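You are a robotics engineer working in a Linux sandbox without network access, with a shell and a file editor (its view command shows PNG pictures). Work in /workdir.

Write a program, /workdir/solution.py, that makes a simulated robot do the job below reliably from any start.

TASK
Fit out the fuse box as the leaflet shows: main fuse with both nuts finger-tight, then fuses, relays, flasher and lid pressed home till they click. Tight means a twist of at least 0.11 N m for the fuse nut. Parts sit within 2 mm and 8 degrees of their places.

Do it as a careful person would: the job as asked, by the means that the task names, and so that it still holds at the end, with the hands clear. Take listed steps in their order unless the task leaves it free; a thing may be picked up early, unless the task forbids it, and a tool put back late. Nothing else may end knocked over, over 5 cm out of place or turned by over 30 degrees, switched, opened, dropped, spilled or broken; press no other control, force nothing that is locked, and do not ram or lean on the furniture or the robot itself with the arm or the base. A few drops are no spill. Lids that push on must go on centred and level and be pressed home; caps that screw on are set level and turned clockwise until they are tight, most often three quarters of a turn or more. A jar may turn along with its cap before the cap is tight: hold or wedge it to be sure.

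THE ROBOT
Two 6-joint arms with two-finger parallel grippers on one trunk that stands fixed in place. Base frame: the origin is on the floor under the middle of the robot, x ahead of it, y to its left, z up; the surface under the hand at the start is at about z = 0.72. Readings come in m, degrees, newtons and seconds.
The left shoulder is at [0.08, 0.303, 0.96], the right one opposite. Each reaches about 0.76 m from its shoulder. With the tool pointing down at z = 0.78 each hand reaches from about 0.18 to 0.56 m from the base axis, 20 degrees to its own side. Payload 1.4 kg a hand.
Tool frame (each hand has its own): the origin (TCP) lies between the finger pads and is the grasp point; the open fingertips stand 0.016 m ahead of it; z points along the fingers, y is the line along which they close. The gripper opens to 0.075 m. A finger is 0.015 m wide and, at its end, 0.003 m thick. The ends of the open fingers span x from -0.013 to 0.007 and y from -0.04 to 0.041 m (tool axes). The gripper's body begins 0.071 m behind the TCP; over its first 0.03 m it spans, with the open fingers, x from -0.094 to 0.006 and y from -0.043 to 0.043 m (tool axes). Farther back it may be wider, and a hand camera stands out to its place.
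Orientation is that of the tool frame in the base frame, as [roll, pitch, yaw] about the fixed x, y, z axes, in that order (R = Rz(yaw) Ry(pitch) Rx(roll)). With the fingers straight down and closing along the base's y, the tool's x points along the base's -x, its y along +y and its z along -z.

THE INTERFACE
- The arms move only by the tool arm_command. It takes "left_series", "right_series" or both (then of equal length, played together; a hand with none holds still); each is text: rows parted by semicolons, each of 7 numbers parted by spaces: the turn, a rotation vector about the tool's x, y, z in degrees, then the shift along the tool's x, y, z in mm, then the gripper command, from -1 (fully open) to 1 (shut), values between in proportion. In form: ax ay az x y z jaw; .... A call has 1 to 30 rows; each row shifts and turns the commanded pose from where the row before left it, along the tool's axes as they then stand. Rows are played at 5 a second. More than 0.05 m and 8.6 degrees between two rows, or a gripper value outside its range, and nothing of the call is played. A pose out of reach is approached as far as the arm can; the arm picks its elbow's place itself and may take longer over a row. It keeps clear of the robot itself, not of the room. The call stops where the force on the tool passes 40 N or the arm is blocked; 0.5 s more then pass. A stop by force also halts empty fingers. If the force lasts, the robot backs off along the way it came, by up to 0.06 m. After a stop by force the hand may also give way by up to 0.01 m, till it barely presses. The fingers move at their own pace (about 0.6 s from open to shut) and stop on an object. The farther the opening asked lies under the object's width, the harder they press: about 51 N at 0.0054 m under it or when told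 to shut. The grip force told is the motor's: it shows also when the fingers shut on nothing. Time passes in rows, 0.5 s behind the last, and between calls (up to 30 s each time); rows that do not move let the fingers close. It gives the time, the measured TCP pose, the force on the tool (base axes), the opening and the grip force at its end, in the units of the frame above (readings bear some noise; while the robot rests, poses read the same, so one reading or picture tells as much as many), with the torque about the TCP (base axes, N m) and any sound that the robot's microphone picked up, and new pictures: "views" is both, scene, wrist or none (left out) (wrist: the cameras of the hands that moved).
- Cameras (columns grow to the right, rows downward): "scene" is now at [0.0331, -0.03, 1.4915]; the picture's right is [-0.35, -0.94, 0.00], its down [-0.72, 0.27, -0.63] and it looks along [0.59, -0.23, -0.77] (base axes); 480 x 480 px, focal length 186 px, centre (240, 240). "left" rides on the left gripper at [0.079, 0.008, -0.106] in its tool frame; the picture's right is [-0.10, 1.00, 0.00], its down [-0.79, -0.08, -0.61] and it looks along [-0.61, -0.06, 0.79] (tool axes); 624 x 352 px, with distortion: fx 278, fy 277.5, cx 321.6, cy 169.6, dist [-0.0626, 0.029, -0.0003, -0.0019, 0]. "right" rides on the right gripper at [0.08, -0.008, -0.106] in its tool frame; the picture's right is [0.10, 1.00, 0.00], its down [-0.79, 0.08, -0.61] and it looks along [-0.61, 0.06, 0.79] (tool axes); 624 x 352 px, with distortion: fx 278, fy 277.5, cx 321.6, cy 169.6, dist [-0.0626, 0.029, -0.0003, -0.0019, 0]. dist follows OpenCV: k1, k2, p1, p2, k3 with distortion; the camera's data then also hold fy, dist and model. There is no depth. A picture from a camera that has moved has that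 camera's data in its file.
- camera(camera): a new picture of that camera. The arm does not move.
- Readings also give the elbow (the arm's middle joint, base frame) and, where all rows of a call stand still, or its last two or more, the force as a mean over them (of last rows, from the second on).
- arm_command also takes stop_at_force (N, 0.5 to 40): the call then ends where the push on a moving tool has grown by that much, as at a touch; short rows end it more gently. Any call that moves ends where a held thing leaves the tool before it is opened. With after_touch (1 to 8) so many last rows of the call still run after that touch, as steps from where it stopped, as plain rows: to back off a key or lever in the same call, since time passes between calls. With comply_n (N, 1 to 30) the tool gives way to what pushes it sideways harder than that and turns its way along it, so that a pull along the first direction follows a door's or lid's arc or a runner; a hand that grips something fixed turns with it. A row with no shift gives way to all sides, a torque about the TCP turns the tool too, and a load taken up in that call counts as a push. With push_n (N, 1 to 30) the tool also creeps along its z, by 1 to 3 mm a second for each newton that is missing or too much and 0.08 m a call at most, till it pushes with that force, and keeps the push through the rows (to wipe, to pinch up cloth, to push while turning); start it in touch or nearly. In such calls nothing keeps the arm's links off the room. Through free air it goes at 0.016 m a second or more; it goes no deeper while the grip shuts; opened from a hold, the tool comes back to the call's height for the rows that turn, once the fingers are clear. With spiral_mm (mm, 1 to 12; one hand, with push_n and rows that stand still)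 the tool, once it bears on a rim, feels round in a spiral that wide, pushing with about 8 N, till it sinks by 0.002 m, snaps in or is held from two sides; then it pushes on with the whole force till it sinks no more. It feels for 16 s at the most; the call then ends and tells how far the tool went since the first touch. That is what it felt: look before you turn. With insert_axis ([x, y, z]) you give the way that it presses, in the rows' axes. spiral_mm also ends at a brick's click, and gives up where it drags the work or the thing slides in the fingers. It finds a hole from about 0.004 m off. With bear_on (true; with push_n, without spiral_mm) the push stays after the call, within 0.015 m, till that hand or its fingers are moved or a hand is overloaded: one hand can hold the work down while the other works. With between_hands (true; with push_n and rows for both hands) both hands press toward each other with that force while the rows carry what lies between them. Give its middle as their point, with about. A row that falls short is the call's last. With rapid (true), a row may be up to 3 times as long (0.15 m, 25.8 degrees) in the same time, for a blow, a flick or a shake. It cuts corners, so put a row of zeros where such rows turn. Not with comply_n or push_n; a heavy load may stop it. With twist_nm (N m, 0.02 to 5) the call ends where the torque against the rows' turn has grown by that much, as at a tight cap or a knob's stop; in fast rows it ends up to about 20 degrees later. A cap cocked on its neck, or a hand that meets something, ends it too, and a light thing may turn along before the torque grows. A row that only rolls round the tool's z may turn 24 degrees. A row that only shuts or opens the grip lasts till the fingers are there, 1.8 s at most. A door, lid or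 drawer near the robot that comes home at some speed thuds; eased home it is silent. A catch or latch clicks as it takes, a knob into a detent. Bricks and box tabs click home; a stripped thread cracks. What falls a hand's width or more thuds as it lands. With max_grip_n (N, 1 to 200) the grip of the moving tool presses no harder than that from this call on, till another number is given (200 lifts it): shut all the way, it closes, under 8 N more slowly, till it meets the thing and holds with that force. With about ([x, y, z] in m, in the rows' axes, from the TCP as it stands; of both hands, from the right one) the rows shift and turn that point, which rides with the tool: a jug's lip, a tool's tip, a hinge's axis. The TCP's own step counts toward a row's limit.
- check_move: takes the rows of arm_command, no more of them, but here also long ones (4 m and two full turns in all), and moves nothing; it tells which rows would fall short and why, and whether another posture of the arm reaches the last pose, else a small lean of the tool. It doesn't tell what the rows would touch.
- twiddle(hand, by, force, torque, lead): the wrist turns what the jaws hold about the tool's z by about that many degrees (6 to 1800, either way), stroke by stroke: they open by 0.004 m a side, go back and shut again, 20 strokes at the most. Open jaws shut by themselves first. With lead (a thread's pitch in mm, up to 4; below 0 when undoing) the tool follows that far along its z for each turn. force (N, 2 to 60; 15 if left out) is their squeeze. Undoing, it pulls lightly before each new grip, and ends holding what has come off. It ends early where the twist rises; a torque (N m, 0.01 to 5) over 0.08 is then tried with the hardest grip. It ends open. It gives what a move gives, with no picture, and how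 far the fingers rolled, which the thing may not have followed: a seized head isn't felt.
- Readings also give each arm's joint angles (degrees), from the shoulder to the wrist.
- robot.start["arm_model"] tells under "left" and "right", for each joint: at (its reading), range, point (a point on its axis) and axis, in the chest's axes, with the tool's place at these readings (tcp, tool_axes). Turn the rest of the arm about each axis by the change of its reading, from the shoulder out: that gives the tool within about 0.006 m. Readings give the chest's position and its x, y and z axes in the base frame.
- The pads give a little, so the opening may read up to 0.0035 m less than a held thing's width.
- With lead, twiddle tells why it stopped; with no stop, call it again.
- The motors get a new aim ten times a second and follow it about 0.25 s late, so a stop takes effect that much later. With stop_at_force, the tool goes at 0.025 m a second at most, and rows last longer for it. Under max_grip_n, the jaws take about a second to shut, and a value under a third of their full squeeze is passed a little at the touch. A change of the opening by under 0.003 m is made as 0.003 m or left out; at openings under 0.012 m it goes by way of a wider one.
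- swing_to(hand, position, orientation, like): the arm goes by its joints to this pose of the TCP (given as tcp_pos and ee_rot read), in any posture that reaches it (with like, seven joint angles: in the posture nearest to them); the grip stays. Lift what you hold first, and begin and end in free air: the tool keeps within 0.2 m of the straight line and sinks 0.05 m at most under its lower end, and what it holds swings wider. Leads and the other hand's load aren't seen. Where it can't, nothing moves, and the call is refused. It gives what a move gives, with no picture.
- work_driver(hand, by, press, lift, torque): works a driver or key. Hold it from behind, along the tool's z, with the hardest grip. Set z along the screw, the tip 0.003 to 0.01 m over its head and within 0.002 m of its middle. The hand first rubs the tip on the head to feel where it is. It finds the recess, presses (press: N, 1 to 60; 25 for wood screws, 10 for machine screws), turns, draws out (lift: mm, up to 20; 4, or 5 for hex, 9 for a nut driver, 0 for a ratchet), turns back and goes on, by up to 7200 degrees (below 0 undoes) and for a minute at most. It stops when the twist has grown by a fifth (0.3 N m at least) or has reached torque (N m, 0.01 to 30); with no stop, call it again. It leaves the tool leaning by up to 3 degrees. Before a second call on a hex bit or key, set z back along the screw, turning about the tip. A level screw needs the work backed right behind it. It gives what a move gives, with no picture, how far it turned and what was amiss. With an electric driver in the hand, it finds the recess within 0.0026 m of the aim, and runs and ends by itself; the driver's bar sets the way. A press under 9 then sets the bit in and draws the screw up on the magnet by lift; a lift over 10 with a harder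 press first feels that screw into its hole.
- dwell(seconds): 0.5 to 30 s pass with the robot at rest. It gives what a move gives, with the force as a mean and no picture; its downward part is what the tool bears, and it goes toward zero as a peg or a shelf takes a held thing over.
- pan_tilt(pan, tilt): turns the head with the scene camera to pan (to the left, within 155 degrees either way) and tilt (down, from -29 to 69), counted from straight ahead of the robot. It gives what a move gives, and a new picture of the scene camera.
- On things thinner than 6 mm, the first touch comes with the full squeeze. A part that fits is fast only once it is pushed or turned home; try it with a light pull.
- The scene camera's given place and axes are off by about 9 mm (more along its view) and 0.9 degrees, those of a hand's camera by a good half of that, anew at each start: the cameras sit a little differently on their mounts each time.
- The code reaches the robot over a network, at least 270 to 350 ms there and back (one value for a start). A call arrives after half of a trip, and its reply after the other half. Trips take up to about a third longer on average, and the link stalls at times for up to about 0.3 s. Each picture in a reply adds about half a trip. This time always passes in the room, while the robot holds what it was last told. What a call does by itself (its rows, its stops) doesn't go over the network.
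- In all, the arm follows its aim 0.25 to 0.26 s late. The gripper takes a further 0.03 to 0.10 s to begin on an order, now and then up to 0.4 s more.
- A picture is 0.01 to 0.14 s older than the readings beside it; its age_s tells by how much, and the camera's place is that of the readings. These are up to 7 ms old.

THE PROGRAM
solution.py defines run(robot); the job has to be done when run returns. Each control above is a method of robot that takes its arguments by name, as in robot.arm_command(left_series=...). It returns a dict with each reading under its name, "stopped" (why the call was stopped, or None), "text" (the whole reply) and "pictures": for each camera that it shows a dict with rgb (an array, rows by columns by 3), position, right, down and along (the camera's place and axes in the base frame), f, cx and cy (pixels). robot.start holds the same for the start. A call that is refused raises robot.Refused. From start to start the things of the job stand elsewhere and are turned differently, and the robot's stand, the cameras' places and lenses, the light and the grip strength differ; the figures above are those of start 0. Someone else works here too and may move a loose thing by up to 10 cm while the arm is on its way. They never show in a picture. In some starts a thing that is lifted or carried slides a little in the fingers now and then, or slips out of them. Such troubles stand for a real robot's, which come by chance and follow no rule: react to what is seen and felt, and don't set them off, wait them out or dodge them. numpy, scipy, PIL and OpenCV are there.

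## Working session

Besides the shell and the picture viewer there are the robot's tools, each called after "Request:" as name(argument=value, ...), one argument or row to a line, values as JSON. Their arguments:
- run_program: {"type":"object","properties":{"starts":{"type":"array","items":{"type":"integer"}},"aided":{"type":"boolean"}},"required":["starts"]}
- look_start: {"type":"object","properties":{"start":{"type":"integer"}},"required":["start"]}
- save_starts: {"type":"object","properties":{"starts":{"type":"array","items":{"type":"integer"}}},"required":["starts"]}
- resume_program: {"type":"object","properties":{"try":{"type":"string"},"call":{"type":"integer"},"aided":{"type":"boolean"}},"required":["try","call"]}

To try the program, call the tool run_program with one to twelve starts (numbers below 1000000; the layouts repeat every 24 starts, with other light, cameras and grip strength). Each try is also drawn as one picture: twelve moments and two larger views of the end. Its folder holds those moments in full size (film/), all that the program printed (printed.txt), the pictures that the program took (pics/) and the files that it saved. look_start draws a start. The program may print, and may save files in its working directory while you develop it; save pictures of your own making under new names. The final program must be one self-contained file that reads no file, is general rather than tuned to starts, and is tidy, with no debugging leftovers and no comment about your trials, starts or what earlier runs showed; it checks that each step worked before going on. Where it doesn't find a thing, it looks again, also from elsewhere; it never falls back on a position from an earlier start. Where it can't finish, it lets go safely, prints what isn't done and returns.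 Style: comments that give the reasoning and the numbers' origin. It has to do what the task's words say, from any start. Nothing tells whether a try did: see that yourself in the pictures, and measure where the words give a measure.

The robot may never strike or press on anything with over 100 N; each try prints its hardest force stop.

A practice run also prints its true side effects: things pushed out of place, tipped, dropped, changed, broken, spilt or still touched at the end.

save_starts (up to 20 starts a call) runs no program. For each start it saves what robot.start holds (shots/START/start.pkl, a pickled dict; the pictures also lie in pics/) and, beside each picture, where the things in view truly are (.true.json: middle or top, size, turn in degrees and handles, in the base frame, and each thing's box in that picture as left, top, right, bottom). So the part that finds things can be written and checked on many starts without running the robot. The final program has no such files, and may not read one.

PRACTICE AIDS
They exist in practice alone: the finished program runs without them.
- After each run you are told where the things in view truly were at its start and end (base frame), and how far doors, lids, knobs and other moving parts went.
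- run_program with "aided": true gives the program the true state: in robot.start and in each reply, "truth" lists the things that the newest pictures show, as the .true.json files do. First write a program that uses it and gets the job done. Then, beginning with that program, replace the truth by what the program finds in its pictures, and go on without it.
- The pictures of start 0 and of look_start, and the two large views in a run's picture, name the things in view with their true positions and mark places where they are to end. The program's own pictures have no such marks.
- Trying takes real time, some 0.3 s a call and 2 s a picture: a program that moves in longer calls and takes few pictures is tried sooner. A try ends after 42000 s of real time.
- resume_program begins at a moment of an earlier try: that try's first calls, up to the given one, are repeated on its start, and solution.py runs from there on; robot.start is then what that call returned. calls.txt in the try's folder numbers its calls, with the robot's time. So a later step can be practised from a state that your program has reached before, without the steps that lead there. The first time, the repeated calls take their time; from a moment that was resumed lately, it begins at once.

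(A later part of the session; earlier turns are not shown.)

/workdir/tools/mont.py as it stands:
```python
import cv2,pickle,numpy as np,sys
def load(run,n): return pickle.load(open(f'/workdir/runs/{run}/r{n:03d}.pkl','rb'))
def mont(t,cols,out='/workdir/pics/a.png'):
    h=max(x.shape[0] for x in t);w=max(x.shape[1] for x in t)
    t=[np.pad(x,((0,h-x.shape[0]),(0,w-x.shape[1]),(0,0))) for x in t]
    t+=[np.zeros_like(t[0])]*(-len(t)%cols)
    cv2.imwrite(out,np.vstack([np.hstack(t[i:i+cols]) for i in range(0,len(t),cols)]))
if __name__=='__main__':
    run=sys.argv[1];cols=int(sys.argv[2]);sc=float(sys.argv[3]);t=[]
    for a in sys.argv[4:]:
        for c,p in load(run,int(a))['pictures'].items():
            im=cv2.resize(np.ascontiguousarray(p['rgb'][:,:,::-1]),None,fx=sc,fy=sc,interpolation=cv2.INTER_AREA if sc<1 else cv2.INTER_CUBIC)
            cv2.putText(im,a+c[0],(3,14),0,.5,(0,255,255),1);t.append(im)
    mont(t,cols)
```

```bash
cd /workdir && cat src/s7_plan.py
```

```text
# ---------------------------------------------------------------- planning
# Most parts lie on their side, and no one grip both lifts them and fits them.  So one hand picks the
# part with its head sticking out, and the other takes it by the head.  A part that lies badly for
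# this is first moved to a better place.

RELEASE = 5 * MM        # the fingers open by this much to let go of a fitted part
THREAD = 7.5 * MM       # a nut that rests on its stud is this far above its seat: six turns of an M8 thread
PITCH = 1.25 * MM
NUT_OPENING = 19 * MM   # 2 mm a side beyond its corners
NUT_LIFT = 10 * MM      # the fingers turn back this much higher


def backed(T, distance):
    """Tool poses drawn back, half upward and half along the fingers.  Under the plate there is no room to rise."""
    way = UP * (T[..., 0, 3:] > UNDER_PLATE) - T[..., :3, 2]
    return poses(T[..., :3, 3] + distance * way / np.linalg.norm(way, axis=-1, keepdims=True), T[..., :3, :3])


def strain(hand, q):
    """A cost for postures near the joints' limits or with a straight elbow; NaN when out of reach.
    The elbow's steps scatter by 0.25 degrees at a bend of 60, by 0.7 at 35 and by 1.5 at 25."""
    margin = np.minimum(q - hand.limits[:, 0], hand.limits[:, 1] - q).min(-1)
    return np.clip(1 - margin / (20 * DEG), 0, None) + np.clip((44 * DEG / q[..., 2]) ** 3 - 0.4, 0, None)


def gripper_gap(A, a, B, b):
    """The room between two grippers at the poses A and B with the openings a and b, fingertips aside."""
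    (ours, our_radii), (theirs, their_radii) = gripper_points(round(a, 3)), gripper_points(round(b, 3))
    ours, our_radii = apply(inv(B) @ A, ours[our_radii > 0]), our_radii[our_radii > 0]
    return min((cKDTree(theirs[their_radii == r]).query(ours, distance_upper_bound=0.15)[0] - our_radii).min() - r
               for r in np.unique(their_radii)[1:])


@functools.lru_cache(maxsize=1)
def meeting_places():
    """Random poses low over the bench between the arms, among which a handover is sought."""
    places = np.random.default_rng(0).uniform([0.26, -0.12, 0.79], [0.40, 0.12, 0.89], (20000, 3))
    return poses(places, Rotation.random(len(places), random_state=0).as_matrix())


class Planner(Finder):
    def seating(self, hand, part, G, width):
        """The best of the part's equal seats for a hand that holds it by G: cost, pose in the box frame."""
        seats = part.seat @ part.kind.turns
        lift = shift(z=THREAD * (part.kind.name == "nut"))      # a nut is gripped anew as it goes down
        T = self.box @ seats @ G
        cost = strain(hand, hand.postures(T, STRETCHED + 6 * DEG)) + strain(hand, hand.postures(shift(z=part.kind.hover) @ T, STRETCHED))
        cost += 0.3 * (1 + T[:, :3, 0] @ self.box[:3, 0])        # from the front the camera sees most marks
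        for k in np.argsort(cost)[:(cost < 9).sum()]:
            if self.room(hand, lift @ T[k], width + RELEASE, [part])[0] > 0.5 * MM:
                return cost[k], seats[k]
        return np.inf, None

    def fitting_grips(self, part, slack=0.7):
        """The hands and grips that can fit the part, from the best to those that cost `slack` more."""
        wide = 1.2 if part.kind.name == "blade" else 0.5        # held by its edges, a blade tips in the fingers
        options = [(self.seating(hand, part, grip.G, grip.width)[0] + abs(grip.lean) / (25 * DEG) + wide * (grip.width > 19 * MM), hand, grip)
                   for hand in self.hands for grip in part.kind.top_grips]
        options.sort(key=lambda option: option[0])
        return [option for option in options if option[0] < min(options[0][0] + slack, np.inf)]

    def ways(self, part, up, fitting):
        """The hands and grips that can start the part to its seat when it lies with `up` upward."""
        if up[2] > 0.5:
            return fitting
        ways = []
        for grip in () if part.kind.flat else part.kind.offering_grips(up):
            for hand in self.hands:
                costs = (cost for cost, taker, top in fitting
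                         if taker is not hand and gripper_gap(grip.G, grip.width + 0.012, top.G, top.width + 0.01) > 8 * MM)
                ways += [(cost + abs(grip.lean) / (40 * DEG), hand, grip) for cost in itertools.islice(costs, 1)]
        return ways

    def grasp_cost(self, hand, part, T, grip, elbow=BENT, graze=0.0):
        """Cost of closing the fingers at the pose T, and the opening to come with.  They may `graze` things by so much."""
        cost = strain(hand, hand.postures(T, elbow)) + 0 * strain(hand, hand.postures(backed(T, 0.035), STRETCHED))
        way, best = np.array([backed(T, d) for d in (1.5 * MM, 8 * MM, 20 * MM, 35 * MM)]), (np.inf, None)
        for extra, spare in (0.0, 16 * MM), (0.4, 10 * MM), (1.0, 6 * MM):
            if cost + extra < min(best[0], 9):
                opening = min(grip.width + spare, FULL_OPENING)
                room = self.room(hand, way, opening, [part] if part.kind.name != "lid" else [], floor=False).min()
                if room > 0.5 * MM - graze and self.room(hand, way[0], opening, [part])[0] > -graze:
                    best = min(best, (cost + extra + max(0, 1.5 - room / (2.5 * MM), 1.5 - room / (0.6 * MM)), opening))
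        return best

    def plugged(self, part):
        """Whether the part stands in one of the block's slots."""
        over = np.abs(apply(inv(self.block), part.T[:3, 3])) < BLOCK.corners.max(0) + 0.015
        return part.kind.name == "blade" and part.T[2, 2] > 0.5 and over[:2].all()

    def direct(self, part, fitting):
        """A hand, grip and opening with which the part can go from where it lies to its seat."""
        options = [(cost + extra, hand, grip, opening) for cost, hand, grip in self.ways(part, part.kind.up(part.T), fitting)
                   for extra, opening in [self.grasp_cost(hand, part, part.T @ grip.G, grip)] if extra < 2.5]
        return min(options, key=lambda option: option[0])[1:] if options and not self.plugged(part) else None

    def fetches(self, part, graze=0.0):
        """Hands, grips, twists and openings that can lift the part, best first.  Where no grip is in
        reach, the fingers come twisted against the part and turn it as they close."""
        up, options = part.kind.up(part.T), []
        grips = part.kind.prying_grips() if self.plugged(part) else part.kind.any_grips(up, (0, -3, 3, -6, 6) if graze else (0,))
        for twists in ([0], [-12, 12], [-25, 25], [-38, 38]):
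            for hand, grip, twist in itertools.product(self.hands, grips, np.array(twists) * DEG):
                T = part.T @ pose(R=rot(up * twist)) @ grip.G
                extra, opening = self.grasp_cost(hand, part, T, grip, STRETCHED, graze)
                if extra < 9:
                    options.append((extra + grip.cost + abs(twist) / (15 * DEG), hand, grip, twist, opening))
            if options:
                return sorted(options, key=lambda option: option[0])
        return []

    def prospects(self, part, T):
        """About how hard the part would be to lift at each of the poses T.  Where no grip will do, it is
        still better off nearer to an arm."""
        best = np.full(len(T), 8.0)
        for hand, grip in itertools.product(self.hands, part.kind.any_grips(part.kind.up(part.T))):
            cost = strain(hand, hand.postures(T @ grip.G, STRETCHED)) + grip.cost
            some = np.flatnonzero(cost < best)
            some = some[self.room(hand, backed(T[some] @ grip.G, 1.5 * MM), min(grip.width + 16 * MM, FULL_OPENING), [part]) > 0]
            best[some] = cost[some]
        reach = np.min([np.linalg.norm((T[:, :3, 3] - hand.shoulder)[:, :2], axis=1) for hand in self.hands], 0)
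        return best + np.clip([reach - 0.61, 0.28 - T[:, 0, 3]], 0, None).sum(0) / 0.015

    def dragging(self, part, detour):
        """How the fingertips can drag a part toward where it is easier to lift: the hand, the tool's first and
        last pose, and the part's shift.  None if they cannot.  On the way it may be worse off by `detour`."""
        angle, length = np.meshgrid(np.arange(0, 360, 15) * DEG, np.r_[0:0.1:0.005, 0.1:0.24:0.015], indexing="ij")
        moves = np.stack([np.cos(angle), np.sin(angle), 0 * angle], -1) * length[..., None]
        T, skin = poses(part.T[:3, 3] + moves, part.T[:3, :3]), part.kind.shape.edges[0, ::2].astype(np.float32)
        room = np.array([clearances(line, skin, 0 * skin[:, 0], self.solids([part])) for line in T])
        cost = np.clip(0.02 - room, 0, None) / 0.008 + length / 0.06
        cost[np.cumsum(room < min(room[0, 0], 3 * MM) - 1 * MM, 1) > 0] = np.inf
        cost[cost < np.inf] += self.prospects(part, T[cost < np.inf])
        best, cost = (np.inf, None), cost - cost[0, 0]
        for i, hand in itertools.product(np.argsort(cost[:, 2:].min(1))[:14], self.hands):
            # The later ways need less reach.  What is left of a long drag is planned anew.
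            for longest, depth, gap, risk in (0.1, 5.5 * MM, 2.5 * MM, 0), (0.04, 5.5 * MM, 2.5 * MM, 1.5), (0.06, 3 * MM, 0, 3):
                after, k = cost[i, 2:].min(), min(2 + cost[i, 2:].argmin(), round(longest / 0.005))
                if after < -0.3 and cost[i, k] < detour and after + risk < best[0]:
                    extra, path = self.raking(hand, part, moves[i, k], depth, gap)
                    if after + risk + extra < best[0]:
                        best = after + risk + extra, (hand, path, moves[i, k])
        return best[1]

    def raking(self, hand, part, move, depth, gap):
        """Cost, and first and last pose, of the shut fingers as they drag a part by `move`.  They come
        down `gap` behind it and `depth` below its top; the part trails them by some 5 mm."""
        way, across, skin = unit(move), np.cross(UP, unit(move)), apply(part.T, part.kind.opaque.edges[0])
        depth = min(np.ptp(skin[:, 2]) - 1 * MM, depth)
        height = skin[:, 2].max() - depth
        lean, roll, side = combinations(np.arange(-60, 79, 2) * DEG, np.arange(-90, 91, 15) * DEG, np.array([-30, -15, 0, 15, 30]) * DEG)
        R = attitudes(heading(part.T[:3, 3] - hand.shoulder) * (lean > 0), lean, roll, side)
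        points, radii = gripper_points(0.0)
        tips = points[(radii == 0) & (points[:, 2] > 0)] @ R.transpose(0, 2, 1).astype(np.float32)
        bottom = tips[..., 2].min(1)
        ahead = np.where(tips[..., 2] < bottom[:, None] + depth, tips @ way, -1)
        bearing = np.where(ahead > ahead.max(1, keepdims=True) - 3 * MM, tips @ across, np.nan)
        left, right = np.nanmax(bearing, 1), np.nanmin(bearing, 1)
        behind = (skin[skin[:, 2] > height] @ way).min() - gap - ahead.max(1)
        T = poses(np.c_[behind, part.T[:3, 3] @ across - (left + right) / 2, height - bottom] @ [way, across, UP], R)
        cost = 0.5 * strain(hand, hand.postures(T, STRETCHED)) + 0 * strain(hand, hand.postures(backed(T, 0.035), STRETCHED))
        cost += np.clip(2 - (left - right) / (6 * MM), 0, None) + 1 + R[:, 2, 2]        # from a narrow edge it slips aside
        fine = np.argsort(cost)[:min(600, (cost < 99).sum())]
        for first in range(0, len(fine), 16):
            some = fine[first:first + 16]
            for i, radius in itertools.product(some[self.room(hand, T[some], 0.0, [part]) > 0][:6], (np.inf, 0.15)):
                tip, shifts = apply(T[i], (0, 0, TIP)), np.outer((0.25, 0.5, 0.75, 1.0), move + 5 * MM * way)
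                path = np.array([pose(tip + d, rot(np.cross(d, UP) / radius)) @ pose(-tip) @ T[i] for d in shifts])        # or it swings from the wrist
                passed = np.array([*path, backed(T[i], 0.035)])
                if not np.isnan(hand.postures(passed, STRETCHED - 2 * DEG)).any() and self.room(hand, passed, 0.0, [part]).min() > -0.5 * MM:
                    return cost[i], np.array([T[i], path[-1]])
        return np.inf, None

    def from_edge(self, points):
        """How far the points are behind the bench's front edge."""
        return apply(inv(self.box), points)[..., 0] - BENCH.corners[:, 0].min()

    def bare(self, points, without=()):
        """How far around each point the bench is free of things."""
        points = points * (1, 1, 0) + (self.bench + 4 * MM) * UP
        return np.min([np.linalg.norm((np.abs(apply(inv(S), points)) - half).clip(0), axis=1) for S, half in self.solids(without)], 0)

    def free_places(self, part):
        """Places on the bench with room for the part and the fingers, and a cost for each."""
        places = grid(np.arange(0.26, 0.56, 0.02), np.arange(-0.34, 0.35, 0.02), self.bench).reshape(-1, 3)
        radius = np.linalg.norm(part.kind.shape.corners[:, :2], axis=1).max() if part.kind.flat else part.kind.shape.high[2] * 2
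        room = self.bare(places, [part]) - radius
        cost = np.clip(1 - room / 0.04, 0, None) * 2 + np.linalg.norm(places[:, :2] - (0.32, 0), axis=1) * 3
        cost += sum(8.0 * (np.linalg.norm(places - place, axis=1) < 0.05) for place in part.shunned)
        keep = np.flatnonzero((room > (-0.03 if part.kind.name == "lid" else 0.008)) & (self.from_edge(places) > 0.6 * radius + 0.03))
        keep = keep[np.argsort(cost[keep])[:70]]
        return places[keep], cost[keep]

    def staging(self, part, hand, G, fitting):
        """Where a hand that holds the part by G best lays it down: cost and pose.

        Best is a pose from which it can go to its seat.  A part that lies on a wrong face is laid
        on a better one if the grip allows.
        """
        kind, (places, crowded) = part.kind, self.free_places(part)
        k, yaw = combinations(np.arange(len(places)), np.arange(0, 360, 15) * DEG)
        now, options, opening = kind.up(part.T), [], round(np.ptp(kind.body.corners @ G[:3, 1]) + 0.012, 3)
        turning = 6.0 if self.ways(part, now, fitting) else -6.0
        for up in np.unique([kind.up(turn(y=(180 + lean) * DEG) @ inv(G)) for lean in (-8, 8)], axis=0):
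            topples = abs(up @ {"blade": Z, "main": Y}.get(kind.name, 0 * Z)) > 0.5        # then it should fall the right way
            P = kind.resting(unit(up + 0.35 * topples * kind.ups[0]), places[k, 0], places[k, 1], yaw, self.bench)
            P[:, 2, 3] += self.bench - min(lowest(P[0] @ G, *gripper_points(opening)), apply(P[0], kind.shape.corners)[:, 2].min())
            cost = crowded[k] + strain(hand, hand.postures(P @ G, STRETCHED + 8 * DEG)) + turning * (up @ now < 0.9)
            P, cost = P[cost < 99], cost[cost < 99]
            stuck = 8.0 - 3 * up[2] * kind.flat + 8 * np.linalg.norm(P[:, :2, 3] - (0.32, 0), axis=1)
            options += [(c, T, None) for c, T in zip(cost + stuck, P)]
            for way in self.ways(part, up, fitting)[:12]:
                total = cost + way[0] - fitting[0][0] + 2 * strain(way[1], way[1].postures(P @ way[2].G))
                options += [(total[i], P[i], way) for i in np.argsort(total)[:40] if total[i] < 20]
        options.sort(key=lambda option: option[0])
        for cost, P, way in options[:150] + [option for option in options[150:] if option[2] is None]:
            if self.can_lay(part, hand, P, G, opening) and (way is None or self.grasp_cost(way[1], part, P @ way[2].G, way[2])[0] < 1.5):
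                return cost, P
        return np.inf, None

    def can_lay(self, part, hand, P, G, opening):
        skin, way = part.kind.shape.edges[0].astype(np.float32), poses(np.outer((0, 0.03, 0.06, 0.09), UP), np.eye(3)) @ P @ G
        return (clearances(P[None], skin, np.zeros(len(skin), np.float32), self.solids([part]))[0] > 8 * MM
                and not np.isnan(hand.postures(way[1], STRETCHED)[0])
                and self.room(hand, way, opening, [part], floor=False).min() > 5 * MM)

    def meeting(self, giver, taker, fitting):
        """A pose in the air for the part that `giver` holds, and the grip by which `taker` takes it."""
        A, best = inv(giver.grip), (np.inf, None, None)
        places = meeting_places()
        places = places[self.from_edge(places[:, :3, 3]) > 0.07]
        cost = strain(giver, giver.postures(places @ A)) + 3 * (places[:, 2, 3] - 0.79)
        cost += 0.5 * strain(giver, giver.postures(places @ A @ shift(z=-0.05), STRETCHED))
        places, cost = places[cost < 9], cost[cost < 9]
        cost += np.clip(1 - self.bare(places[:, :3, 3]) / 0.05, 0, None)        # where it can be picked up if it falls
        for extra, hand, grip in fitting:
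            if hand is taker and extra < best[0] and gripper_gap(A, giver.opening + 0.012, grip.G, grip.width + 0.01) > 6 * MM:
                away = grip.G @ shift(z=-0.05)
                total = extra + cost + strain(taker, taker.postures(places @ grip.G)) + 0.5 * strain(taker, taker.postures(places @ away, STRETCHED))
                for k in np.argsort(total)[:(total < best[0]).sum()]:
                    if (total[k] < best[0] and self.room(giver, places[k] @ np.array([A, A @ shift(z=-0.05)])).min() > 0.02
                            and self.room(taker, places[k] @ np.array([grip.G, away]), 0.04).min() > 0.02):
                        best = total[k], places[k], grip
        return best[1:]

    def stroke(self, hand, part, height, slips=()):
        """The best clockwise stroke of a nut at `height` above its seat: tool poses 5 degrees apart, and how
        far the nut will have been turned at the first of them.

        The main fuse's body stands 12 mm from the stud, so that a finger can pass it only above its top.
        The open fingers need room only where they come down and where they let go.  Their grip turns a loose
        nut to the nearest flat, but slips off the corners of a tight one.  In the end a deep grip counts most.
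        Poses like the `slips`, from which the fingers have come off, count less.
        """
        angles = np.arange(0, 600, 5) * DEG
        turns = poses((0, 0, height), Rotation.from_rotvec(np.outer(-angles, Z)).as_matrix())
        first, last = np.triu_indices(len(turns), 4)
        snap = (angles[first] - part.turned + 30 * DEG) % (60 * DEG) - 30 * DEG
        ending, best = height < 0.3 * MM, (0, None, None)
        gain = np.interp((snap + angles[last] - angles[first]) / DEG, (0, 60, 240, 270), (0, 1, 1.1 if ending else 4, 0))
        gain *= 1 - (snap / (23 * DEG)) ** 4
        for depth, lean in itertools.product((6.5, 5.3, 4.0), (0, 10, -10, 20, -20, 30, 40, 48)):
            T = self.box @ part.seat @ turns @ Grip(part.kind, Z, Y, lean * DEG, depth * MM).G
            cost = strain(hand, hand.postures(T, STRETCHED + 6 * DEG)) + 0 * strain(hand, hand.postures(shift(z=NUT_LIFT) @ T, STRETCHED))
            fine, ends, worth = cost < 9, cost < 9, gain * depth ** (1 + ending) * (1 - abs(lean) / 150)
            if fine.any() and worth.max() > best[0]:
                ends[fine], fine[fine] = [self.room(hand, T[fine], opening, [part]) > 0.3 * MM for opening in (NUT_OPENING, 13 * MM)]
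                blocked = np.cumsum(~fine)
                value = worth / (1 + 0.7 * cost[first] + 0.2 * cost[last])
                for slip in slips:
                    value[(T[first, :3, :3] * slip[:3, :3]).sum((1, 2)) > 1 + 2 * np.cos(25 * DEG)] *= 0.6
                value[~(ends[first] & ends[last] & (blocked[first] == blocked[last]))] = 0
                k = value.argmax()
                if value[k] > best[0]:
                    best = value[k], T[first[k]:last[k] + 1], part.turned + snap[k]
        return best[1:]
```

```bash
cd /workdir && cat src/s8_work.py; cat tools/at.py tools/off.py; ls runs/067_start103 runs/067_start103/film runs/067_start103/cp
```

```text
# ---------------------------------------------------------------- handling

DRAG_PUSH = 2.0         # N; keeps the fingers from riding over a part that they drag
PRY_PUSH = 10.0         # N; with the block's own 4 N, it outweighs the lever's 0.45 N m
AWKWARD = 5.0           # a grip that costs more than this is a last resort


class Handler(Planner):
    def shut(self, hand, width):
        """Closes the fingers; tells whether they hold something of this width.  The pads give by up to 3.5 mm."""
        hand.jaw = 1.0
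        hand.play([hand.command] * 3)
        log('shut', hand.side, hand.opening, '%.4f' % width)  #DBG
        return width - 3.5 * MM < hand.opening < width + 2 * MM

    def lower(self, hand, T, within=0.5 * MM):
        """Brings the fingers down until they or their load touch, at about the pose T."""
        way = hand.lever((0, 0, TIP))[1]
        hand.dip(2 * MM + hand.settle(pose(way / way[2] * 2 * MM) @ T, within=within, weight=0.4), 1.2)

    def withdraw(self, hand, distance=0.04):
        """Straight up at first, to get clear of the neighbours; a stretched arm has to draw in as well."""
        path = hand.arc(hand.q + np.array([0, -6, 6, 0, 0, 0]) * DEG)        # at worst: the shoulder up, the elbow in
        for rise in np.array([0, 0.15, 0.4]) * distance * (hand.tool()[0, 3] > UNDER_PLATE):
            corner = shift(z=rise) @ hand.tool()
            with contextlib.suppress(Trouble):
                path = hand.line(corner) + hand.line(backed(corner, distance - rise), start=hand.solve(corner))
        hand.follow(path)

    def back_away(self, hand):
        """Draws the fingers out from between those of the other hand: 50 mm, or as far as the arm can."""
        q = hand.postures(hand.tool() @ poses(np.outer([1, 2, 3, 4], -12.5 * MM * Z), np.eye(3)), STRETCHED - 4 * DEG, DEG)
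        hand.follow(q[~np.isnan(q[:, 0])])

    def check_place(self, hand, part, G, read):
        if part.T[0, 3] < UNDER_PLATE - 0.02:        # the camera would see only the plate
            return
        view, before = self.look(hand), part.T
        if (not self.locate(part, view, read) or self.block_astray(view)) and np.linalg.norm(before[:3, 3] - part.doubted) > 0.015:
            part.doubted = before[:3, 3]        # if it is found here again, it was only glare
            raise Trouble("the %s or the block is not where it was" % part.name)
        if np.isnan(hand.postures(part.T @ G, STRETCHED)[0]) and np.linalg.norm(between(before, part.T)[3:]) < 20 * DEG:
            part.T = pose(part.T[:3, 3], before[:3, :3])        # the arm cannot follow this turn, but the fingers will undo it

    def approach(self, hand, part, G):
        """Brings the hand to 35 mm from the pose G in the part's frame, and makes sure that the part is there."""
        self.travel(hand, hand.solve(backed(part.T @ G, 0.035)))
        self.check_place(hand, part, G, True)

    def close_in(self, hand, part, G):
        """A move ends some millimetres off, so the fingers are set right before they pass the part's top."""
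        depth = apply(part.T, part.kind.body.corners)[:, 2].max() - apply(part.T @ G, PAD)[:, 2].min()
        above = backed(part.T @ G, np.clip(depth + 5 * MM, 8 * MM, 30 * MM))
        hand.go(above)
        hand.settle(above, within=1.5 * MM, tries=12)
        self.check_place(hand, part, G, False)
        if depth > 8 * MM:
            hand.go(backed(part.T @ G, 4 * MM), 5 * MM)

    def drag(self, part, hand, path, move):
        log('DRAG', part.name, hand.side, move / MM, hand.solve(path[0]) / DEG, np.arccos(-path[:, 2, 2]) / DEG, part.T[:3, 3] / MM)  #DBG
        hand.set_opening(0.0)
        start = part.T
        self.approach(hand, part, inv(start) @ path[0])
        T, end = pose((part.T - start)[:3, 3]) @ path        # how it is turned does not matter
        hand.go(backed(T, 12 * MM))
        hand.settle(backed(T, 10 * MM), within=1.5 * MM)
        hand.settle(T, within=1.2 * MM)
        hand.follow(hand.line(end, 4 * MM), learn=False, push=DRAG_PUSH)
        log('dragged', hand.force); shot(hand.view(), [(part.kind.shape, pose(move) @ part.T)], 'dragged', size=150)  #DBG
        part.T = pose(move) @ part.T
        self.withdraw(hand)
        self.search_again(part)
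        log('MOVED', None if part.T is None else (part.T - start)[:3, 3] / MM)  #DBG

    def pick(self, hand, part, grip, opening, twist=0.0, anyhow=False):
        """Lifts a part, unless it lies otherwise than it seemed.  Returns whether it is held as planned.
        If `anyhow`, another hold will do as well."""
        log('PICK', part.name, hand.side, grip.up, grip.G[:3, 1], '%.0f %.0f' % (grip.lean / DEG, twist / DEG), '%.4f %.4f' % (grip.depth, opening))  #DBG
        hand.set_opening(opening)
        G = pose(R=rot(grip.up * twist)) @ grip.G
        expected = part.T @ G
        self.approach(hand, part, G)
        if part.kind.name == "flasher" and abs(grip.up[2]) < 0.5:        # it may have rolled, which does not matter to the grip
            roll = turn(z=heading(part.kind.up(part.T)) - heading(grip.up))
            G, grip = roll @ G, Grip(part.kind, roll[:3, :3] @ grip.up, roll[:3, :3] @ grip.G[:3, 1], grip.lean, grip.depth, grip.out)
        if (np.abs(between(expected, part.T @ G)) > np.array([15, 15, 15, 30, 30, 30]) * U6).any():
            log('OTHERWISE')  #DBG
            return False
        self.close_in(hand, part, G)
        if grip.touch:
            self.lower(hand, part.T @ G)
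        else:
            hand.settle(part.T @ G, weight=0.7)
        planned = self.shut(hand, grip.width)
        if not (planned or anyhow and part.kind.thinnest < hand.opening < opening - 2 * MM):
            hand.set_opening(opening)
            raise Trouble("the fingers missed the " + part.name)
        grasp = inv(hand.tool()) @ part.T @ pose(R=rot(grip.up * twist))
        hand.load, hand.grip, part.source, part.doubted = part, inv(grip.G), part.T, np.inf
        hand.grip[:3, :3] = rot(rotvec(grasp[:3, :3] @ hand.grip[:3, :3].T) * Y) @ hand.grip[:3, :3]        # the pads square the rest
        hand.grip[0, 3] = grasp[0, 3]
        if not grip.touch:
            hand.grip[2, 3] = grasp[2, 3]
        if self.plugged(part):
            self.pry(hand)
        self.withdraw(hand)
        hand.check_load()
        return planned

    def pry(self, hand):
        """The block would come up with a part that is plugged into it.  So the fingers rock on their tips,
        which levers the part out and holds the block down."""
        T = hand.tool()
        side = np.sign(apply(inv(T), self.block[:3, 3])[1])
        pivot = np.array([0, side * (hand.opening / 2 + 3 * MM), TIP])
        for angle in range(0, 57, 8):        # its pins are 6.5 mm long, and the nearer begins 5.3 mm from the pivot
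            hand.press(T @ pose(pivot) @ turn(x=side * angle * DEG) @ pose(-pivot), pivot, -PRY_PUSH * UP, onward=angle > 0)
            log('pry', between(T, hand.tool()) / U6, hand.force, hand.moment, hand.opening); hand.view()  #DBG
        hand.ease()
        rocked = hand.tool()
        hand.go(shift(z=0.025) @ rocked)
        view = self.look(hand)
        self.paint(view)
        if self.block_astray(view):
            hand.go(rocked)
            hand.load = None
            raise Trouble("the block came up as well")

    def lay(self, hand, P):
        part, T = hand.load, P @ inv(hand.grip)
        log('LAY', part.name, P[:3, 3], part.kind.up(P))  #DBG
        part.shunned.append(P[:3, 3])        # unless it gets there
        self.travel(hand, hand.solve(shift(z=0.03) @ T))
        hand.go(shift(z=4 * MM) @ T)
        hand.check_load()
        self.lower(hand, T, 1.2 * MM)
        part.shunned.pop()
        part.T = pose((hand.tool() @ hand.grip - P)[:3, 3] * (1, 1, 0)) @ P
        hand.set_opening(hand.opening + 0.012)
        hand.load = None
        self.withdraw(hand)

    def hand_over(self, giver, fitting):
        taker, part = self.other(giver), giver.load
        P, grip = self.meeting(giver, taker, fitting)
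        if P is None:
            raise Trouble("no handover was found for the " + part.name)
        log('MEET', P[:3, 3], (P @ inv(giver.grip))[:3, 2], (P @ grip.G)[:3, 2], grip.G[:3, 1], '%.0f' % (grip.lean / DEG))  #DBG
        self.in_hand(giver, P @ inv(giver.grip))
        taker.set_opening(grip.width + 0.01)
        P = giver.tool() @ giver.grip
        self.travel(taker, taker.solve(P @ grip.G @ shift(z=-0.05)), alone=False)
        taker.go(P @ grip.G @ shift(z=-0.02))
        taker.settle(P @ grip.G @ shift(z=-0.02), within=1.5 * MM)
        view = self.look(taker)
        Q = self.trace_held(part.kind, P, [view], 4, 1)
        printed = read_print(part.kind, Q, [view])
        if np.linalg.norm(between(Q, printed)[3:]) < 30 * DEG:
            Q = printed
        elif part.kind.name == "flasher" or not part.reread:        # if it is found as before, it was only glare
            giver.grip, part.reread = inv(giver.tool()) @ printed, True
            raise Trouble("the %s may be held the wrong way round" % part.name)
        taker.go(Q @ grip.G @ shift(z=-3 * MM))
        taker.settle(Q @ grip.G)
        if not self.shut(taker, grip.width):
            taker.set_opening(grip.width + 0.01)
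            raise Trouble("the %s hand missed the %s" % (taker.side, part.name))
        giver.set_opening(giver.opening + 0.012)
        taker.play([taker.command])
        taker.load, taker.grip, giver.load = part, inv(grip.G), None
        taker.grip[[0, 2], 3] = (inv(taker.tool()) @ Q)[[0, 2], 3]
        self.back_away(giver)
        taker.check_load()
        return taker

    def move(self, part, fetches, fitting):
        """Lifts a part to a better place.  A leaning grip can turn it from a face that is of no use."""
        options, useless = [], not self.ways(part, part.kind.up(part.T), fitting)
        for hand in self.hands:
            own = [option for option in fetches if option[1] is hand]
            for cost, _, grip, twist, opening in own[:4] + [option for option in own[4:] if useless and abs(option[2].lean) > 35 * DEG][:4]:
                options.append((cost + self.staging(part, hand, grip.G, fitting)[0], hand, grip, opening, twist))
        cost, hand, grip, opening, twist = min(options, key=lambda option: option[0])
        if cost == np.inf:
            raise Trouble("there is no place for the " + part.name)
        planned = self.pick(hand, part, grip, opening, twist, anyhow=True)
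        if hand.load is not None:
            self.put_down(hand, fitting)
            if not planned or twist or part.T[2, :3] @ grip.up < 0.97:        # it may have turned or toppled
                self.search_again(part)

    def improve(self, part, fitting, limit):
        """Makes a part easier to take.  It is dragged if the best grip costs more than `limit`; if it
        cannot be got at, its neighbour has to make way, or the fingers squeeze in beside a fixture."""
        fetches = self.fetches(part)
        dragging = None if fetches and fetches[0][0] < limit else self.dragging(part, 0.5)
        if dragging is not None:
            return self.drag(part, *dragging)
        if fetches:
            return self.move(part, fetches, fitting)
        gaps = {other: np.linalg.norm(apply(other.T, other.kind.shape.edges[0]) - part.T[:3, 3], axis=1).min()
                for other in self.parts if other is not part and other.T is not None and not other.fitted}
        for other in sorted(gaps, key=gaps.get):
            if gaps[other] < 0.1 and self.fetches(other):
                return self.move(other, self.fetches(other), self.fitting_grips(other))
        fetches = self.fetches(part, 3 * MM)
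        if fetches:
            return self.move(part, fetches, fitting)
        dragging = self.dragging(part, np.inf)
        if dragging is None:
            raise Trouble("no grip can lift the " + part.name)
        self.drag(part, *dragging)

    def bring(self, part):
        """Gets the part into a hand that can fit it."""
        for slack, limit in [(0.7, AWKWARD)] * 3 + [(2.0, np.inf)] * 3:
            fitting = self.fitting_grips(part, slack)
            if not fitting:
                raise Trouble("no grip can fit the " + part.name)
            way = self.direct(part, fitting)
            if way is None:
                self.improve(part, fitting, limit)
                continue
            hand, grip, opening = way
            if self.pick(hand, part, grip, opening):
                return hand if grip.up[2] > 0.5 else self.hand_over(hand, self.fitting_grips(part, slack + 0.5))
        raise Trouble("the %s could not be brought to its seat" % part.name)

    def put_down(self, hand, fitting):
        P = self.staging(hand.load, hand, inv(hand.grip), fitting)[1]
        if P is None and not hand.load.kind.flat:
            raise Trouble("there is no place for the " + hand.load.name)
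        self.lay(hand, hand.load.source if P is None else P)
# tools/at.py RUN cp first last x y z colour [n]: crops round a world point in the views that show it, with the colour map
import sys; sys.path.insert(0,'/workdir/tools')
from off import *
def crops(r,V,P,colour,n=8,size=0.045):
    S=[]
    for v in V:
        uv=v.project(P); d=np.linalg.norm(P-v.centre)
        if (P-v.centre)@v.T[:3,2]>0 and 15<uv[0]<609 and 15<uv[1]<337 and v.free[int(uv[1]),int(uv[0])]: S.append((d,v,uv))
    S.sort(key=lambda s:s[0]); A=[];B=[]
    for d,v,uv in S[:n]:
        r.paint(v); w=278*size/d; z=150/w; M=np.array([[z,0,z*(w/2-uv[0])],[0,z,z*(w/2-uv[1])]])
        a=cv2.warpAffine(np.ascontiguousarray(v.rgb[:,:,::-1]),M,(150,150),flags=cv2.INTER_CUBIC); cv2.putText(a,'%d%s'%(v.n,v.side[0]),(2,12),0,.4,(0,0,255),1)
        A.append(a); B.append(cv2.cvtColor(cv2.warpAffine(v.colours[colour],M,(150,150)),cv2.COLOR_GRAY2BGR))
    while len(A)<n: A.append(np.zeros((150,150,3),np.uint8)); B.append(A[-1])
    return np.vstack([np.hstack(A),np.hstack(B)])
import sys,glob,pickle,re,time;sys.path[:0]=['/workdir/dev','/workdir/tools']
from sol import *
import sol
from mont import mont
def RUN(r): return sorted(glob.glob('/workdir/runs/'+r+('' if 'start' in r else '_*')))[-1]
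def state(run,name,k=0): return sol.restore(None,sorted(glob.glob(RUN(run)+'/cp/*%s*.pkl'%name))[k])
def views(r,run,ns):
    V=[]
    for n in ns:
        v=load_view(RUN(run),n)
        if v.side=='scene': continue
        v.hand=r.hands[v.side=='right'];V.append(v)
    return V
def survey_of(run):
    """state after calibration and the first survey's views"""
    if run.startswith('017'):
        import smos
        V,box,H=smos.survey_views(RUN(run))
        class Rb: start=pickle.load(open(RUN(run)+'/start.pkl','rb'))
        r=Fitter(Rb); r.hands=[H['left'],H['right']]; r.box=box; r.block=box@BLOCK_PLACE
        for v in V: v.free=v.free.copy()
        return r,V
    L=open(RUN(run)+'/log.txt').read().splitlines(); k=[i for i,l in enumerate(L) if 'checkpoint calibrated' in l][0]
    a=int(L[k].split()[1]); b=int([l for l in L[k:] if ' cand ' in l][0].split()[1])
    r=state(run,'calibrated'); r.parts=parts_list(); return r,views(r,run,range(a+1,b+1))[:27]
ALL=['017_start%d'%s for s in (9,16,20,23)]+['031_start%d'%s for s in (4,13,15,22)]+['044_start%d'%s for s in (24,25,26,27,29,31,34,35,36,38,42,43)]
def found(run):
    r,V=survey_of(run); r.leaflet,T=pickle.load(open('/workdir/dev/found%s.pkl'%run.split('start')[-1],'rb'))
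    for p,t in zip(r.parts,T): p.T=t
    return r,V
runs/067_start103:
calls.txt
cp
film
film.png
h
log.txt
pics
printed.txt
s
solution.py
trace.txt
v

runs/067_start103/cp:
0000231.9_calibrated.pkl
0000599.2_found.pkl
0000599.2_gathered.pkl
0000718.5_above_main_fuse.pkl
0000745.0_done_main_fuse.pkl
0000868.1_above_left_nut.pkl
0001581.4_done_left_nut.pkl
0001619.4_above_right_nut.pkl
0002285.2_done_right_nut.pkl
0002385.5_above_30_A_cartridge.pkl
0002442.7_done_30_A_cartridge.pkl
0002594.5_above_40_A_cartridge.pkl
0002643.0_done_40_A_cartridge.pkl
0002813.8_above_horn_relay.pkl
0002858.4_done_horn_relay.pkl
0002961.4_above_fan_relay.pkl
0003012.7_done_fan_relay.pkl
0003195.1_above_pump_relay.pkl
0003243.0_done_pump_relay.pkl
0003436.9_above_flasher.pkl
0003493.5_done_flasher.pkl
0003586.5_above_10_A_fuse_of_slot_1.pkl
0003636.3_done_10_A_fuse_of_slot_1.pkl
0003808.7_above_15_A_fuse_of_slot_2.pkl
0003858.1_done_15_A_fuse_of_slot_2.pkl
0003944.6_above_20_A_fuse_of_slot_3.pkl
0003992.3_done_20_A_fuse_of_slot_3.pkl
0004136.1_above_10_A_fuse_of_slot_4.pkl
0004187.7_done_10_A_fuse_of_slot_4.pkl
0004334.5_above_30_A_fuse_of_slot_5.pkl
0004380.1_done_30_A_fuse_of_slot_5.pkl
0004536.1_above_15_A_fuse_of_slot_6.pkl
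0004623.2_done_15_A_fuse_of_slot_6.pkl
0004801.4_above_5_A_fuse_of_slot_7.pkl
0004850.1_done_5_A_fuse_of_slot_7.pkl
0004993.5_above_20_A_fuse_of_slot_8.pkl
0005046.6_done_20_A_fuse_of_slot_8.pkl
0005093.1_trouble.pkl
0005674.2_trouble.pkl
0006227.0_trouble.pkl

runs/067_start103/film:
00_0s.png
01_110s.png
02_295s.png
03_575s.png
04_1005s.png
05_1529s.png
06_2318s.png
07_3000s.png
08_3686s.png
09_4303s.png
10_5292s.png
11_6248s.png
```

```bash
cd /workdir && cat src/s9_fit.py
```

```text
# ---------------------------------------------------------------- fitting

PROBES = 12
FORCES = (5.0, 12.0, 20.0, 27.0, 32.0)        # push fits go home at 5 to 25 N; the arm stops at 40
LID_TILT = 4 * DEG     # one corner can be right down while the others are still clear of the box
NUT_GRIP = 40.0        # N; a nut's flats are 7.2 mm long, so its corners prise the fingers open at 0.29 N m
NUT_FLATS = 12.1 * MM  # the opening that is read on its flats, 13 mm apart, under that grip
MISHAPS = (Trouble, ValueError, IndexError, TypeError)        # the last three: a search that came up empty
STROKES = 60           # six turns in the shortest strokes, and some to spare


def say(trouble):
    import traceback; return log('TROUBLE', trouble, '' if isinstance(trouble, Trouble) else traceback.format_exc())  #DBG
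    print("Trouble: %s." % trouble)


def next_probe(missed):
    """The likeliest place of a slot, given the places where the part did not go in.  The aim is good
    to about 1.3 mm, and a slot takes a part from about 1 mm off."""
    cells = grid(*[np.arange(-5, 5.1, 0.25) * MM] * 2)
    belief = (1 + ((cells / MM / (3.0, 2.0, 1.0)) ** 2).sum(-1)) ** -3        # the fingers centre it along y
    for place in missed:
        belief *= 1 - 0.9 * np.exp(-(((cells - place)[..., :2] / MM) ** 4).sum(-1))
    return cells.reshape(-1, 3)[cv2.blur(belief, (7, 7)).argmax()]


class Fitter(Handler):
    def offset(self, hand, seat):
        """How far the held part's foot is from its place, by the box's marks."""
        view, foot = self.look(hand), hand.load.kind.foot
        hand.check_load()
        P = inv(self.box_in(view)) @ view.tool @ hand.grip
        log('at', (apply(P, foot) - apply(seat, foot)) / MM, rotvec(P[:3, :3] @ seat[:3, :3].T) / DEG, hand.force, hand.heard); shot(view, [(hand.load.kind.shape, view.tool @ hand.grip)], 'at')  #DBG
        return apply(P, foot) - apply(seat, foot)

    def set_down(self, hand, seat, aim, margin):
        """Steers the held part by the box's marks to `margin` above the box, `aim` off its seat, and
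        lowers it until it touches.  Returns where it has got to."""
        kind = hand.load.kind
        foot = apply(hand.grip, kind.foot)
        way, above = hand.lever(foot)[1], pose(aim + kind.entry * UP) @ seat @ inv(hand.grip)
        hand.go(shift(z=margin + 2 * MM) @ hand.box @ above, learn=False)
        hand.rebase()
        more = hand.settle(lambda view: pose(way / way[2] * margin) @ self.box_in(view) @ above, foot, margin / 5, weight=0.35)
        hand.dip(1.3 * margin + more, 2.0)
        landed = self.offset(hand, seat)
        if landed[2] < kind.entry + 1.5 * MM:
            return landed
        hand.dip(landed[2] - kind.entry, 3.0)        # it may not have touched yet
        return self.offset(hand, seat)

    def gauge(self, hand, height):
        """The held part stands on the box, and so should be at its height of entry.  One camera cannot tell
        how far along its line of sight the part is, so that is where most of the error lies.  Returns the correction."""
        ray, up = unit(hand.grip[:3, 3] - hand.eye[:3, 3]), hand.tool()[2, :3]
        ray = ray * (ray @ up) + 0.12 * up        # the other errors are about a third as large
        ray *= np.clip(hand.load.kind.entry - height, -5 * MM, 5 * MM) / (ray @ up)
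        hand.grip[:3, 3] += ray
        log('gauge %.1f' % ((hand.load.kind.entry - height) / MM), hand.grip[:3, 3] / MM)  #DBG
        return (inv(hand.box) @ hand.tool())[:3, :3] @ ray

    def push_in(self, hand, seat, landed):
        """Presses the held part down for as long as it gives way.  Returns whether it went home, and its height."""
        kind, (x, _, height) = hand.load.kind, landed
        loose, rest = kind.name in ("main", "nut"), THREAD * (kind.name == "nut")
        for force in (3.0, 3.0, 5.0, 5.0, 8.0) if loose else FORCES:
            tipping = abs(x - landed[0]) > max(3 * MM, kind.entry - height)        # it turns in the fingers
            if force > (3 if loose else 12) and height > kind.entry - 1.2 * MM or tipping:        # it has not found its slot
                break
            hand.press(shift(z=-np.clip(height - rest, 0, 3 * MM)) @ hand.tool(), apply(hand.grip, kind.foot), -force * UP)
            log('pressed', force, hand.force)  #DBG
            hand.ease()
            x, _, height = self.offset(hand, seat)
            if height < rest + 1.5 * MM if loose else hand.clicked():
                return True, height
        return loose and height < rest + 0.35 * (kind.entry - rest), height

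    def insert(self, hand, seat):
        """Feels for the held part's slot and presses it home, or sets it on its studs."""
        part, kind = hand.load, hand.load.kind
        if not kind.flat:        # a handover leaves some 2 mm of doubt: set it down beside its slot first
            self.gauge(hand, self.set_down(hand, seat, -3.7 * MM * Y, 4.5 * MM)[2])
        missed, drift = [], np.zeros(3)
        for probe in range(1, PROBES + 1):
            aim = next_probe(missed) - drift
            landed = self.set_down(hand, seat, aim, 2 * MM)
            home, height = self.push_in(hand, seat, landed)
            if home:
                return hand.set_opening(hand.opening + RELEASE)
            if height < 0.3 * kind.entry:
                raise Trouble("the %s did not click" % part.name)
            drift += ((landed - aim) * (1, 1, 0) - drift) / (probe + 1)
            correction = self.gauge(hand, height)
            missed = [place + correction for place in missed + [landed]]
            if probe % 4 == 0:
                before = hand.grip[:3, 3].copy()
                self.hover(hand, seat)
                missed *= bool(np.linalg.norm(hand.grip[:3, 3] - before) < 1.5 * MM)
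        raise Trouble("the %s did not go in" % part.name)

    def hook(self, hand, seat, corner):
        """Lowers one corner of the tilted lid beside the box's raised top, draws it against that, and lays
        the lid level.  Returns where it has got to."""
        pivot, inward = np.r_[BOX_HALF, 0] * corner, unit(self.box[:3, :3] @ -corner)
        tilted = pose(pivot, rot(unit(np.cross(UP, corner)) * LID_TILT)) @ pose(-pivot) @ seat @ inv(hand.grip)
        above, rim = pose((4 * corner + 9 * UP) * MM) @ tilted, apply(inv(tilted), pivot)
        hand.go(shift(z=0.012) @ hand.tool(), learn=False)
        hand.go(hand.box @ above)
        hand.rebase()
        hand.settle(lambda view: self.box_in(view) @ above, rim, 1 * MM, weight=0.5)
        hand.press(shift(z=-9 * MM) @ hand.tool(), rim, -1.0 * UP)
        self.offset(hand, seat)  #DBG
        hand.press(hand.box @ tilted, rim, 4.0 * inward - 1.0 * UP, onward=True)
        self.offset(hand, seat)  #DBG
        hand.press(hand.box @ seat @ inv(hand.grip), apply(hand.grip, hand.load.kind.foot), 5.0 * inward - 5.0 * UP, onward=True)
        self.offset(hand, seat)  #DBG
        hand.ease()
        return self.offset(hand, seat)

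    def cover(self, hand, seat):
        """The lid fits round the box's top more closely than the arm can aim, so the top has to guide it."""
        self.gauge(hand, self.set_down(hand, seat, 3 * MM * Y, 4.5 * MM)[2])
        for corner in np.array([(-1, 1, 0), (1, -1, 0), (-1, -1, 0), (1, 1, 0)] * 2):
            home, height = self.push_in(hand, seat, self.hook(hand, seat, corner))
            if home or height < 0.5 * hand.load.kind.entry:
                width, T = hand.opening, hand.tool()
                hand.set_opening(width + 2 * RELEASE)
                for force in FORCES:        # the grip may have held it askew: the fingertips press beside the handle
                    if not hand.clicked():
                        hand.press(shift(z=-4 * MM) @ T, (0, 0, TIP), -force * UP)
                        log('pressed', force, hand.force, (hand.tool() - T)[:3, 3] / MM, hand.heard)  #DBG
                        hand.ease()
                if hand.clicked():
                    return
                hand.go(shift(z=2 * MM) @ T, learn=False)
                hand.settle(T, within=1 * MM)
                if not self.shut(hand, width + 1 * MM):
                    break
        raise Trouble("the lid did not click")

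    def hover(self, hand, seat):
        T = shift(z=hand.load.kind.hover) @ self.box @ seat @ inv(hand.grip)
        if np.linalg.norm((T - hand.tool())[:2, 3]) < 0.01:
            hand.go(T, learn=False)
        self.in_hand(hand, T)

    def place(self, hand):
        """Takes the held part to its seat and fits it."""
        part, kind = hand.load, hand.load.kind
        seat = self.seating(hand, part, inv(hand.grip), hand.opening)[1]
        if seat is None:
            raise Trouble("the %s is badly held" % part.name)
        self.hover(hand, seat)
        hand.box, hand.heard = self.box, ""
        checkpoint(self, 'above ' + part.name)  #DBG
        (self.cover if kind.name == "lid" else self.insert)(hand, seat)
        hand.load, part.T, part.fitted = None, self.box @ shift(z=THREAD * (kind.name == "nut")) @ seat, True
        self.withdraw(hand, 0.03)
        shot(hand.view(), [(kind.shape, part.T)], 'done')  #DBG

    def turn_nut(self, hand, part, path, turned, step):
        """Grips the nut at the first pose and turns it to the last, `step` poses at a time.  Returns the poses
        passed, whether the fingers slipped off, and how surely the nut held still: 1 if the wrist lagged, which
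        a finger on the main fuse also does, and 2 if the nut's corners prised the fingers apart as well.
        The wrist lags by a degree for 0.17 N m, and by up to 0.9 degrees from its own friction."""
        hand.settle(shift(z=0.6 * NUT_LIFT) @ path[0], within=1.5 * MM)
        hand.settle(lambda view: self.box_in(view) @ inv(self.box) @ path[0], within=0.9 * MM)
        hand.jaw = 1.0
        hand.play([hand.command] * 4, max_grip_n=NUT_GRIP)
        openings, lag, clockwise = [hand.opening], 0.0, np.sign(hand.solve(path[-1])[5] - hand.q[5])
        for k in range(1, len(path), step):
            postures = [hand.solve(T) for T in path[k:k + step]]
            try:
                if hand.opening > NUT_FLATS - 1.6 * MM:
                    hand.follow(postures, learn=False, push=2.0)
                if not -1.6 * MM < hand.opening - NUT_FLATS < 3.4 * MM:
                    raise Trouble("the fingers are off the nut")
            except Trouble:
                log('  OFF the nut', k * 5, hand.opening, hand.stop)  #DBG
                return path[:k], True, int(lag > 1.15 * DEG)
            openings.append(hand.opening)
            lag, on_flats = (postures[-1][5] - hand.q[5]) * clockwise, min(NUT_FLATS, *openings) + 0.6 * MM
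            if hand.opening < on_flats:        # under load the pads give by two poses
                part.turned = turned + (k + len(postures) - 1 - 2 * (lag > 1.15 * DEG)) * 5 * DEG
            log('  turn', k * 5, '%.4f' % hand.opening, '%.2f' % (lag / DEG), hand.force, hand.moment[2], hand.heard)  #DBG
            if lag > (0.7 if hand.opening > min(openings) + 0.6 * MM else 1.6) * DEG:
                return path[:k + step], False, 1 + (max(openings) > on_flats)
        if hand.opening > on_flats:        # it has turned along by its corners
            part.turned = turned + (len(path) - 1) * 5 * DEG
        return path, False, 0

    def screw(self, part):
        """Runs a nut down its stud, stroke by stroke, until it withstands the fingers."""
        hand, held, slips = self.fitting_grips(part)[0][1], 0, []
        hand.box = self.box
        hand.set_opening(NUT_OPENING)
        for _ in range(STROKES):
            before = part.turned
            height = max(0.0, THREAD - PITCH * before / (2 * np.pi))
            part.T, low = self.box @ shift(z=height) @ part.seat, height < 1 * MM
            path, turned = self.stroke(hand, part, height, slips)
            if held >= 2 or path is None or before > 11 * 2 * np.pi:
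                break
            log('stroke %.0f' % (turned / DEG), len(path) * 5 - 5, 'snap %.0f' % ((turned - before) / DEG), hand.solve(path[0]) / DEG, hand.solve(path[-1]) / DEG)  #DBG
            self.travel(hand, hand.solve(shift(z=NUT_LIFT) @ path[0]))
            path, slipped, sure = self.turn_nut(hand, part, path, turned, 2 if low else 12)
            held = sure * low + held * (part.turned < before + 45 * DEG or before > 7 * 2 * np.pi)
            hand.set_opening(NUT_OPENING)
            if slipped:        # both fingers may be on one side of the stud
                slips.append(path[0])
                self.withdraw(hand, 0.025)
            else:
                hand.follow([hand.solve(shift(z=NUT_LIFT) @ T) for T in [path[-1], *path[:0:-3], path[0]]])
        hand.play([hand.command], max_grip_n=200)
        self.withdraw(hand, 0.02)
        if held < 2:
            raise Trouble("the %s does not tighten" % part.name)

    def recover(self):
        """After a mishap: hands clear, and what they hold back on the bench."""
        for hand in self.hands:
            hand.play([hand.q.copy()], max_grip_n=200)
            if hand.load is not None:
                hand.load.T = hand.tool() @ hand.grip
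            if not hand.holding():
                if hand.load is not None:
                    hand.load.T[2, 3], hand.load = self.bench, None
                hand.set_opening(hand.opening + RELEASE * (hand.jaw == 1))
        for hand in sorted(self.hands, key=lambda hand: hand.load is not None):
            if self.room(hand, hand.tool())[0] < 0.015:
                self.withdraw(hand)
            elif np.linalg.norm((hand.tool() - self.other(hand).tool())[:3, 3]) < 0.06:
                self.back_away(hand)
        for hand in self.hands:
            if hand.load is not None:
                self.put_down(hand, self.fitting_grips(hand.load))

    def persist(self, step, part, tries):
        """Takes a step with a part; after a mishap it looks for the part and tries anew."""
        for attempt in range(tries):
            try:
                if attempt or any(hand.load for hand in self.hands):
                    self.recover()
                if not part.fitted and (attempt or part.T is None):
                    self.search_again(part)
                return step(part)
            except (*MISHAPS, self.robot.Refused) as trouble:
                say(trouble)
                checkpoint(self, 'trouble')  #DBG
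                if isinstance(trouble, Lost):
                    break
        self.clear_hands()

    def clear_hands(self):
        for _ in range(3):
            try:
                self.recover()
                for hand in sorted(self.hands, key=lambda hand: -abs(hand.tool()[1, 3])):
                    self.park(hand)
                return
            except (*MISHAPS, self.robot.Refused) as trouble:
                say(trouble)

    def gather(self, part):
        """Moves a part nearer now if the ones that are fitted before it would stand in the way."""
        for limit in (AWKWARD, AWKWARD, np.inf):
            later = copy.copy(self)
            later.parts = [copy.copy(other) for other in self.parts[:self.parts.index(part)]] + self.parts[self.parts.index(part):]
            for other in later.parts[:self.parts.index(part)]:
                other.T = self.box @ other.seat
            if apply(inv(self.box), part.T[:3, 3])[0] < 0 or any(option[0] < AWKWARD for option in later.fetches(part)):
                return
            self.improve(part, self.fitting_grips(part), limit)

    def fit(self, part):
        if not part.fitted:
            self.place(self.bring(part))
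        if part.kind.name == "nut":
            self.screw(part)
        part.done = True
        log('RESULT', part.name); checkpoint(self, 'done ' + part.name)  #DBG

    def prepare(self):
        for hand in self.hands:
            self.park(hand)
        self.find_box()
        for hand in self.nearest_first(self.box[:3, 3]):
            self.study_box(hand, (38, 135), 10)
            self.study_box(hand, (23, 30), 4)        # some errors show only when the arm is stretched
        self.block = self.box @ BLOCK_PLACE
        checkpoint(self, 'calibrated')  #DBG
        self.search(self.parts)
        checkpoint(self, 'found')  #DBG

    def fit_all(self):
        """Follows the leaflet.  Nuts go only onto the main fuse, and the lid only onto a finished box."""
        main, lid = self.parts[0], self.parts[-1]
        for part in self.parts[1:-1]:
            if part.T is not None and not part.fitted:
                self.persist(self.gather, part, 2)
        checkpoint(self, 'gathered')  #DBG
        for part in 2 * self.parts:
            before = self.parts[:-1] if part is lid else [main] * (part.kind.name == "nut")
            if not part.done and all(other.done for other in before):
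                self.persist(self.fit, part, 5)


def run(robot):
    fitter = Fitter(robot)
    try:
        fitter.prepare()
        fitter.fit_all()
    except (*MISHAPS, robot.Refused) as trouble:
        say(trouble)
    if fitter.box is not None:
        fitter.clear_hands()
    missing = [part.name for part in fitter.parts if not part.done]
    print("Not done: " + ", ".join(missing) if missing else "The fuse box is fitted out.")
```

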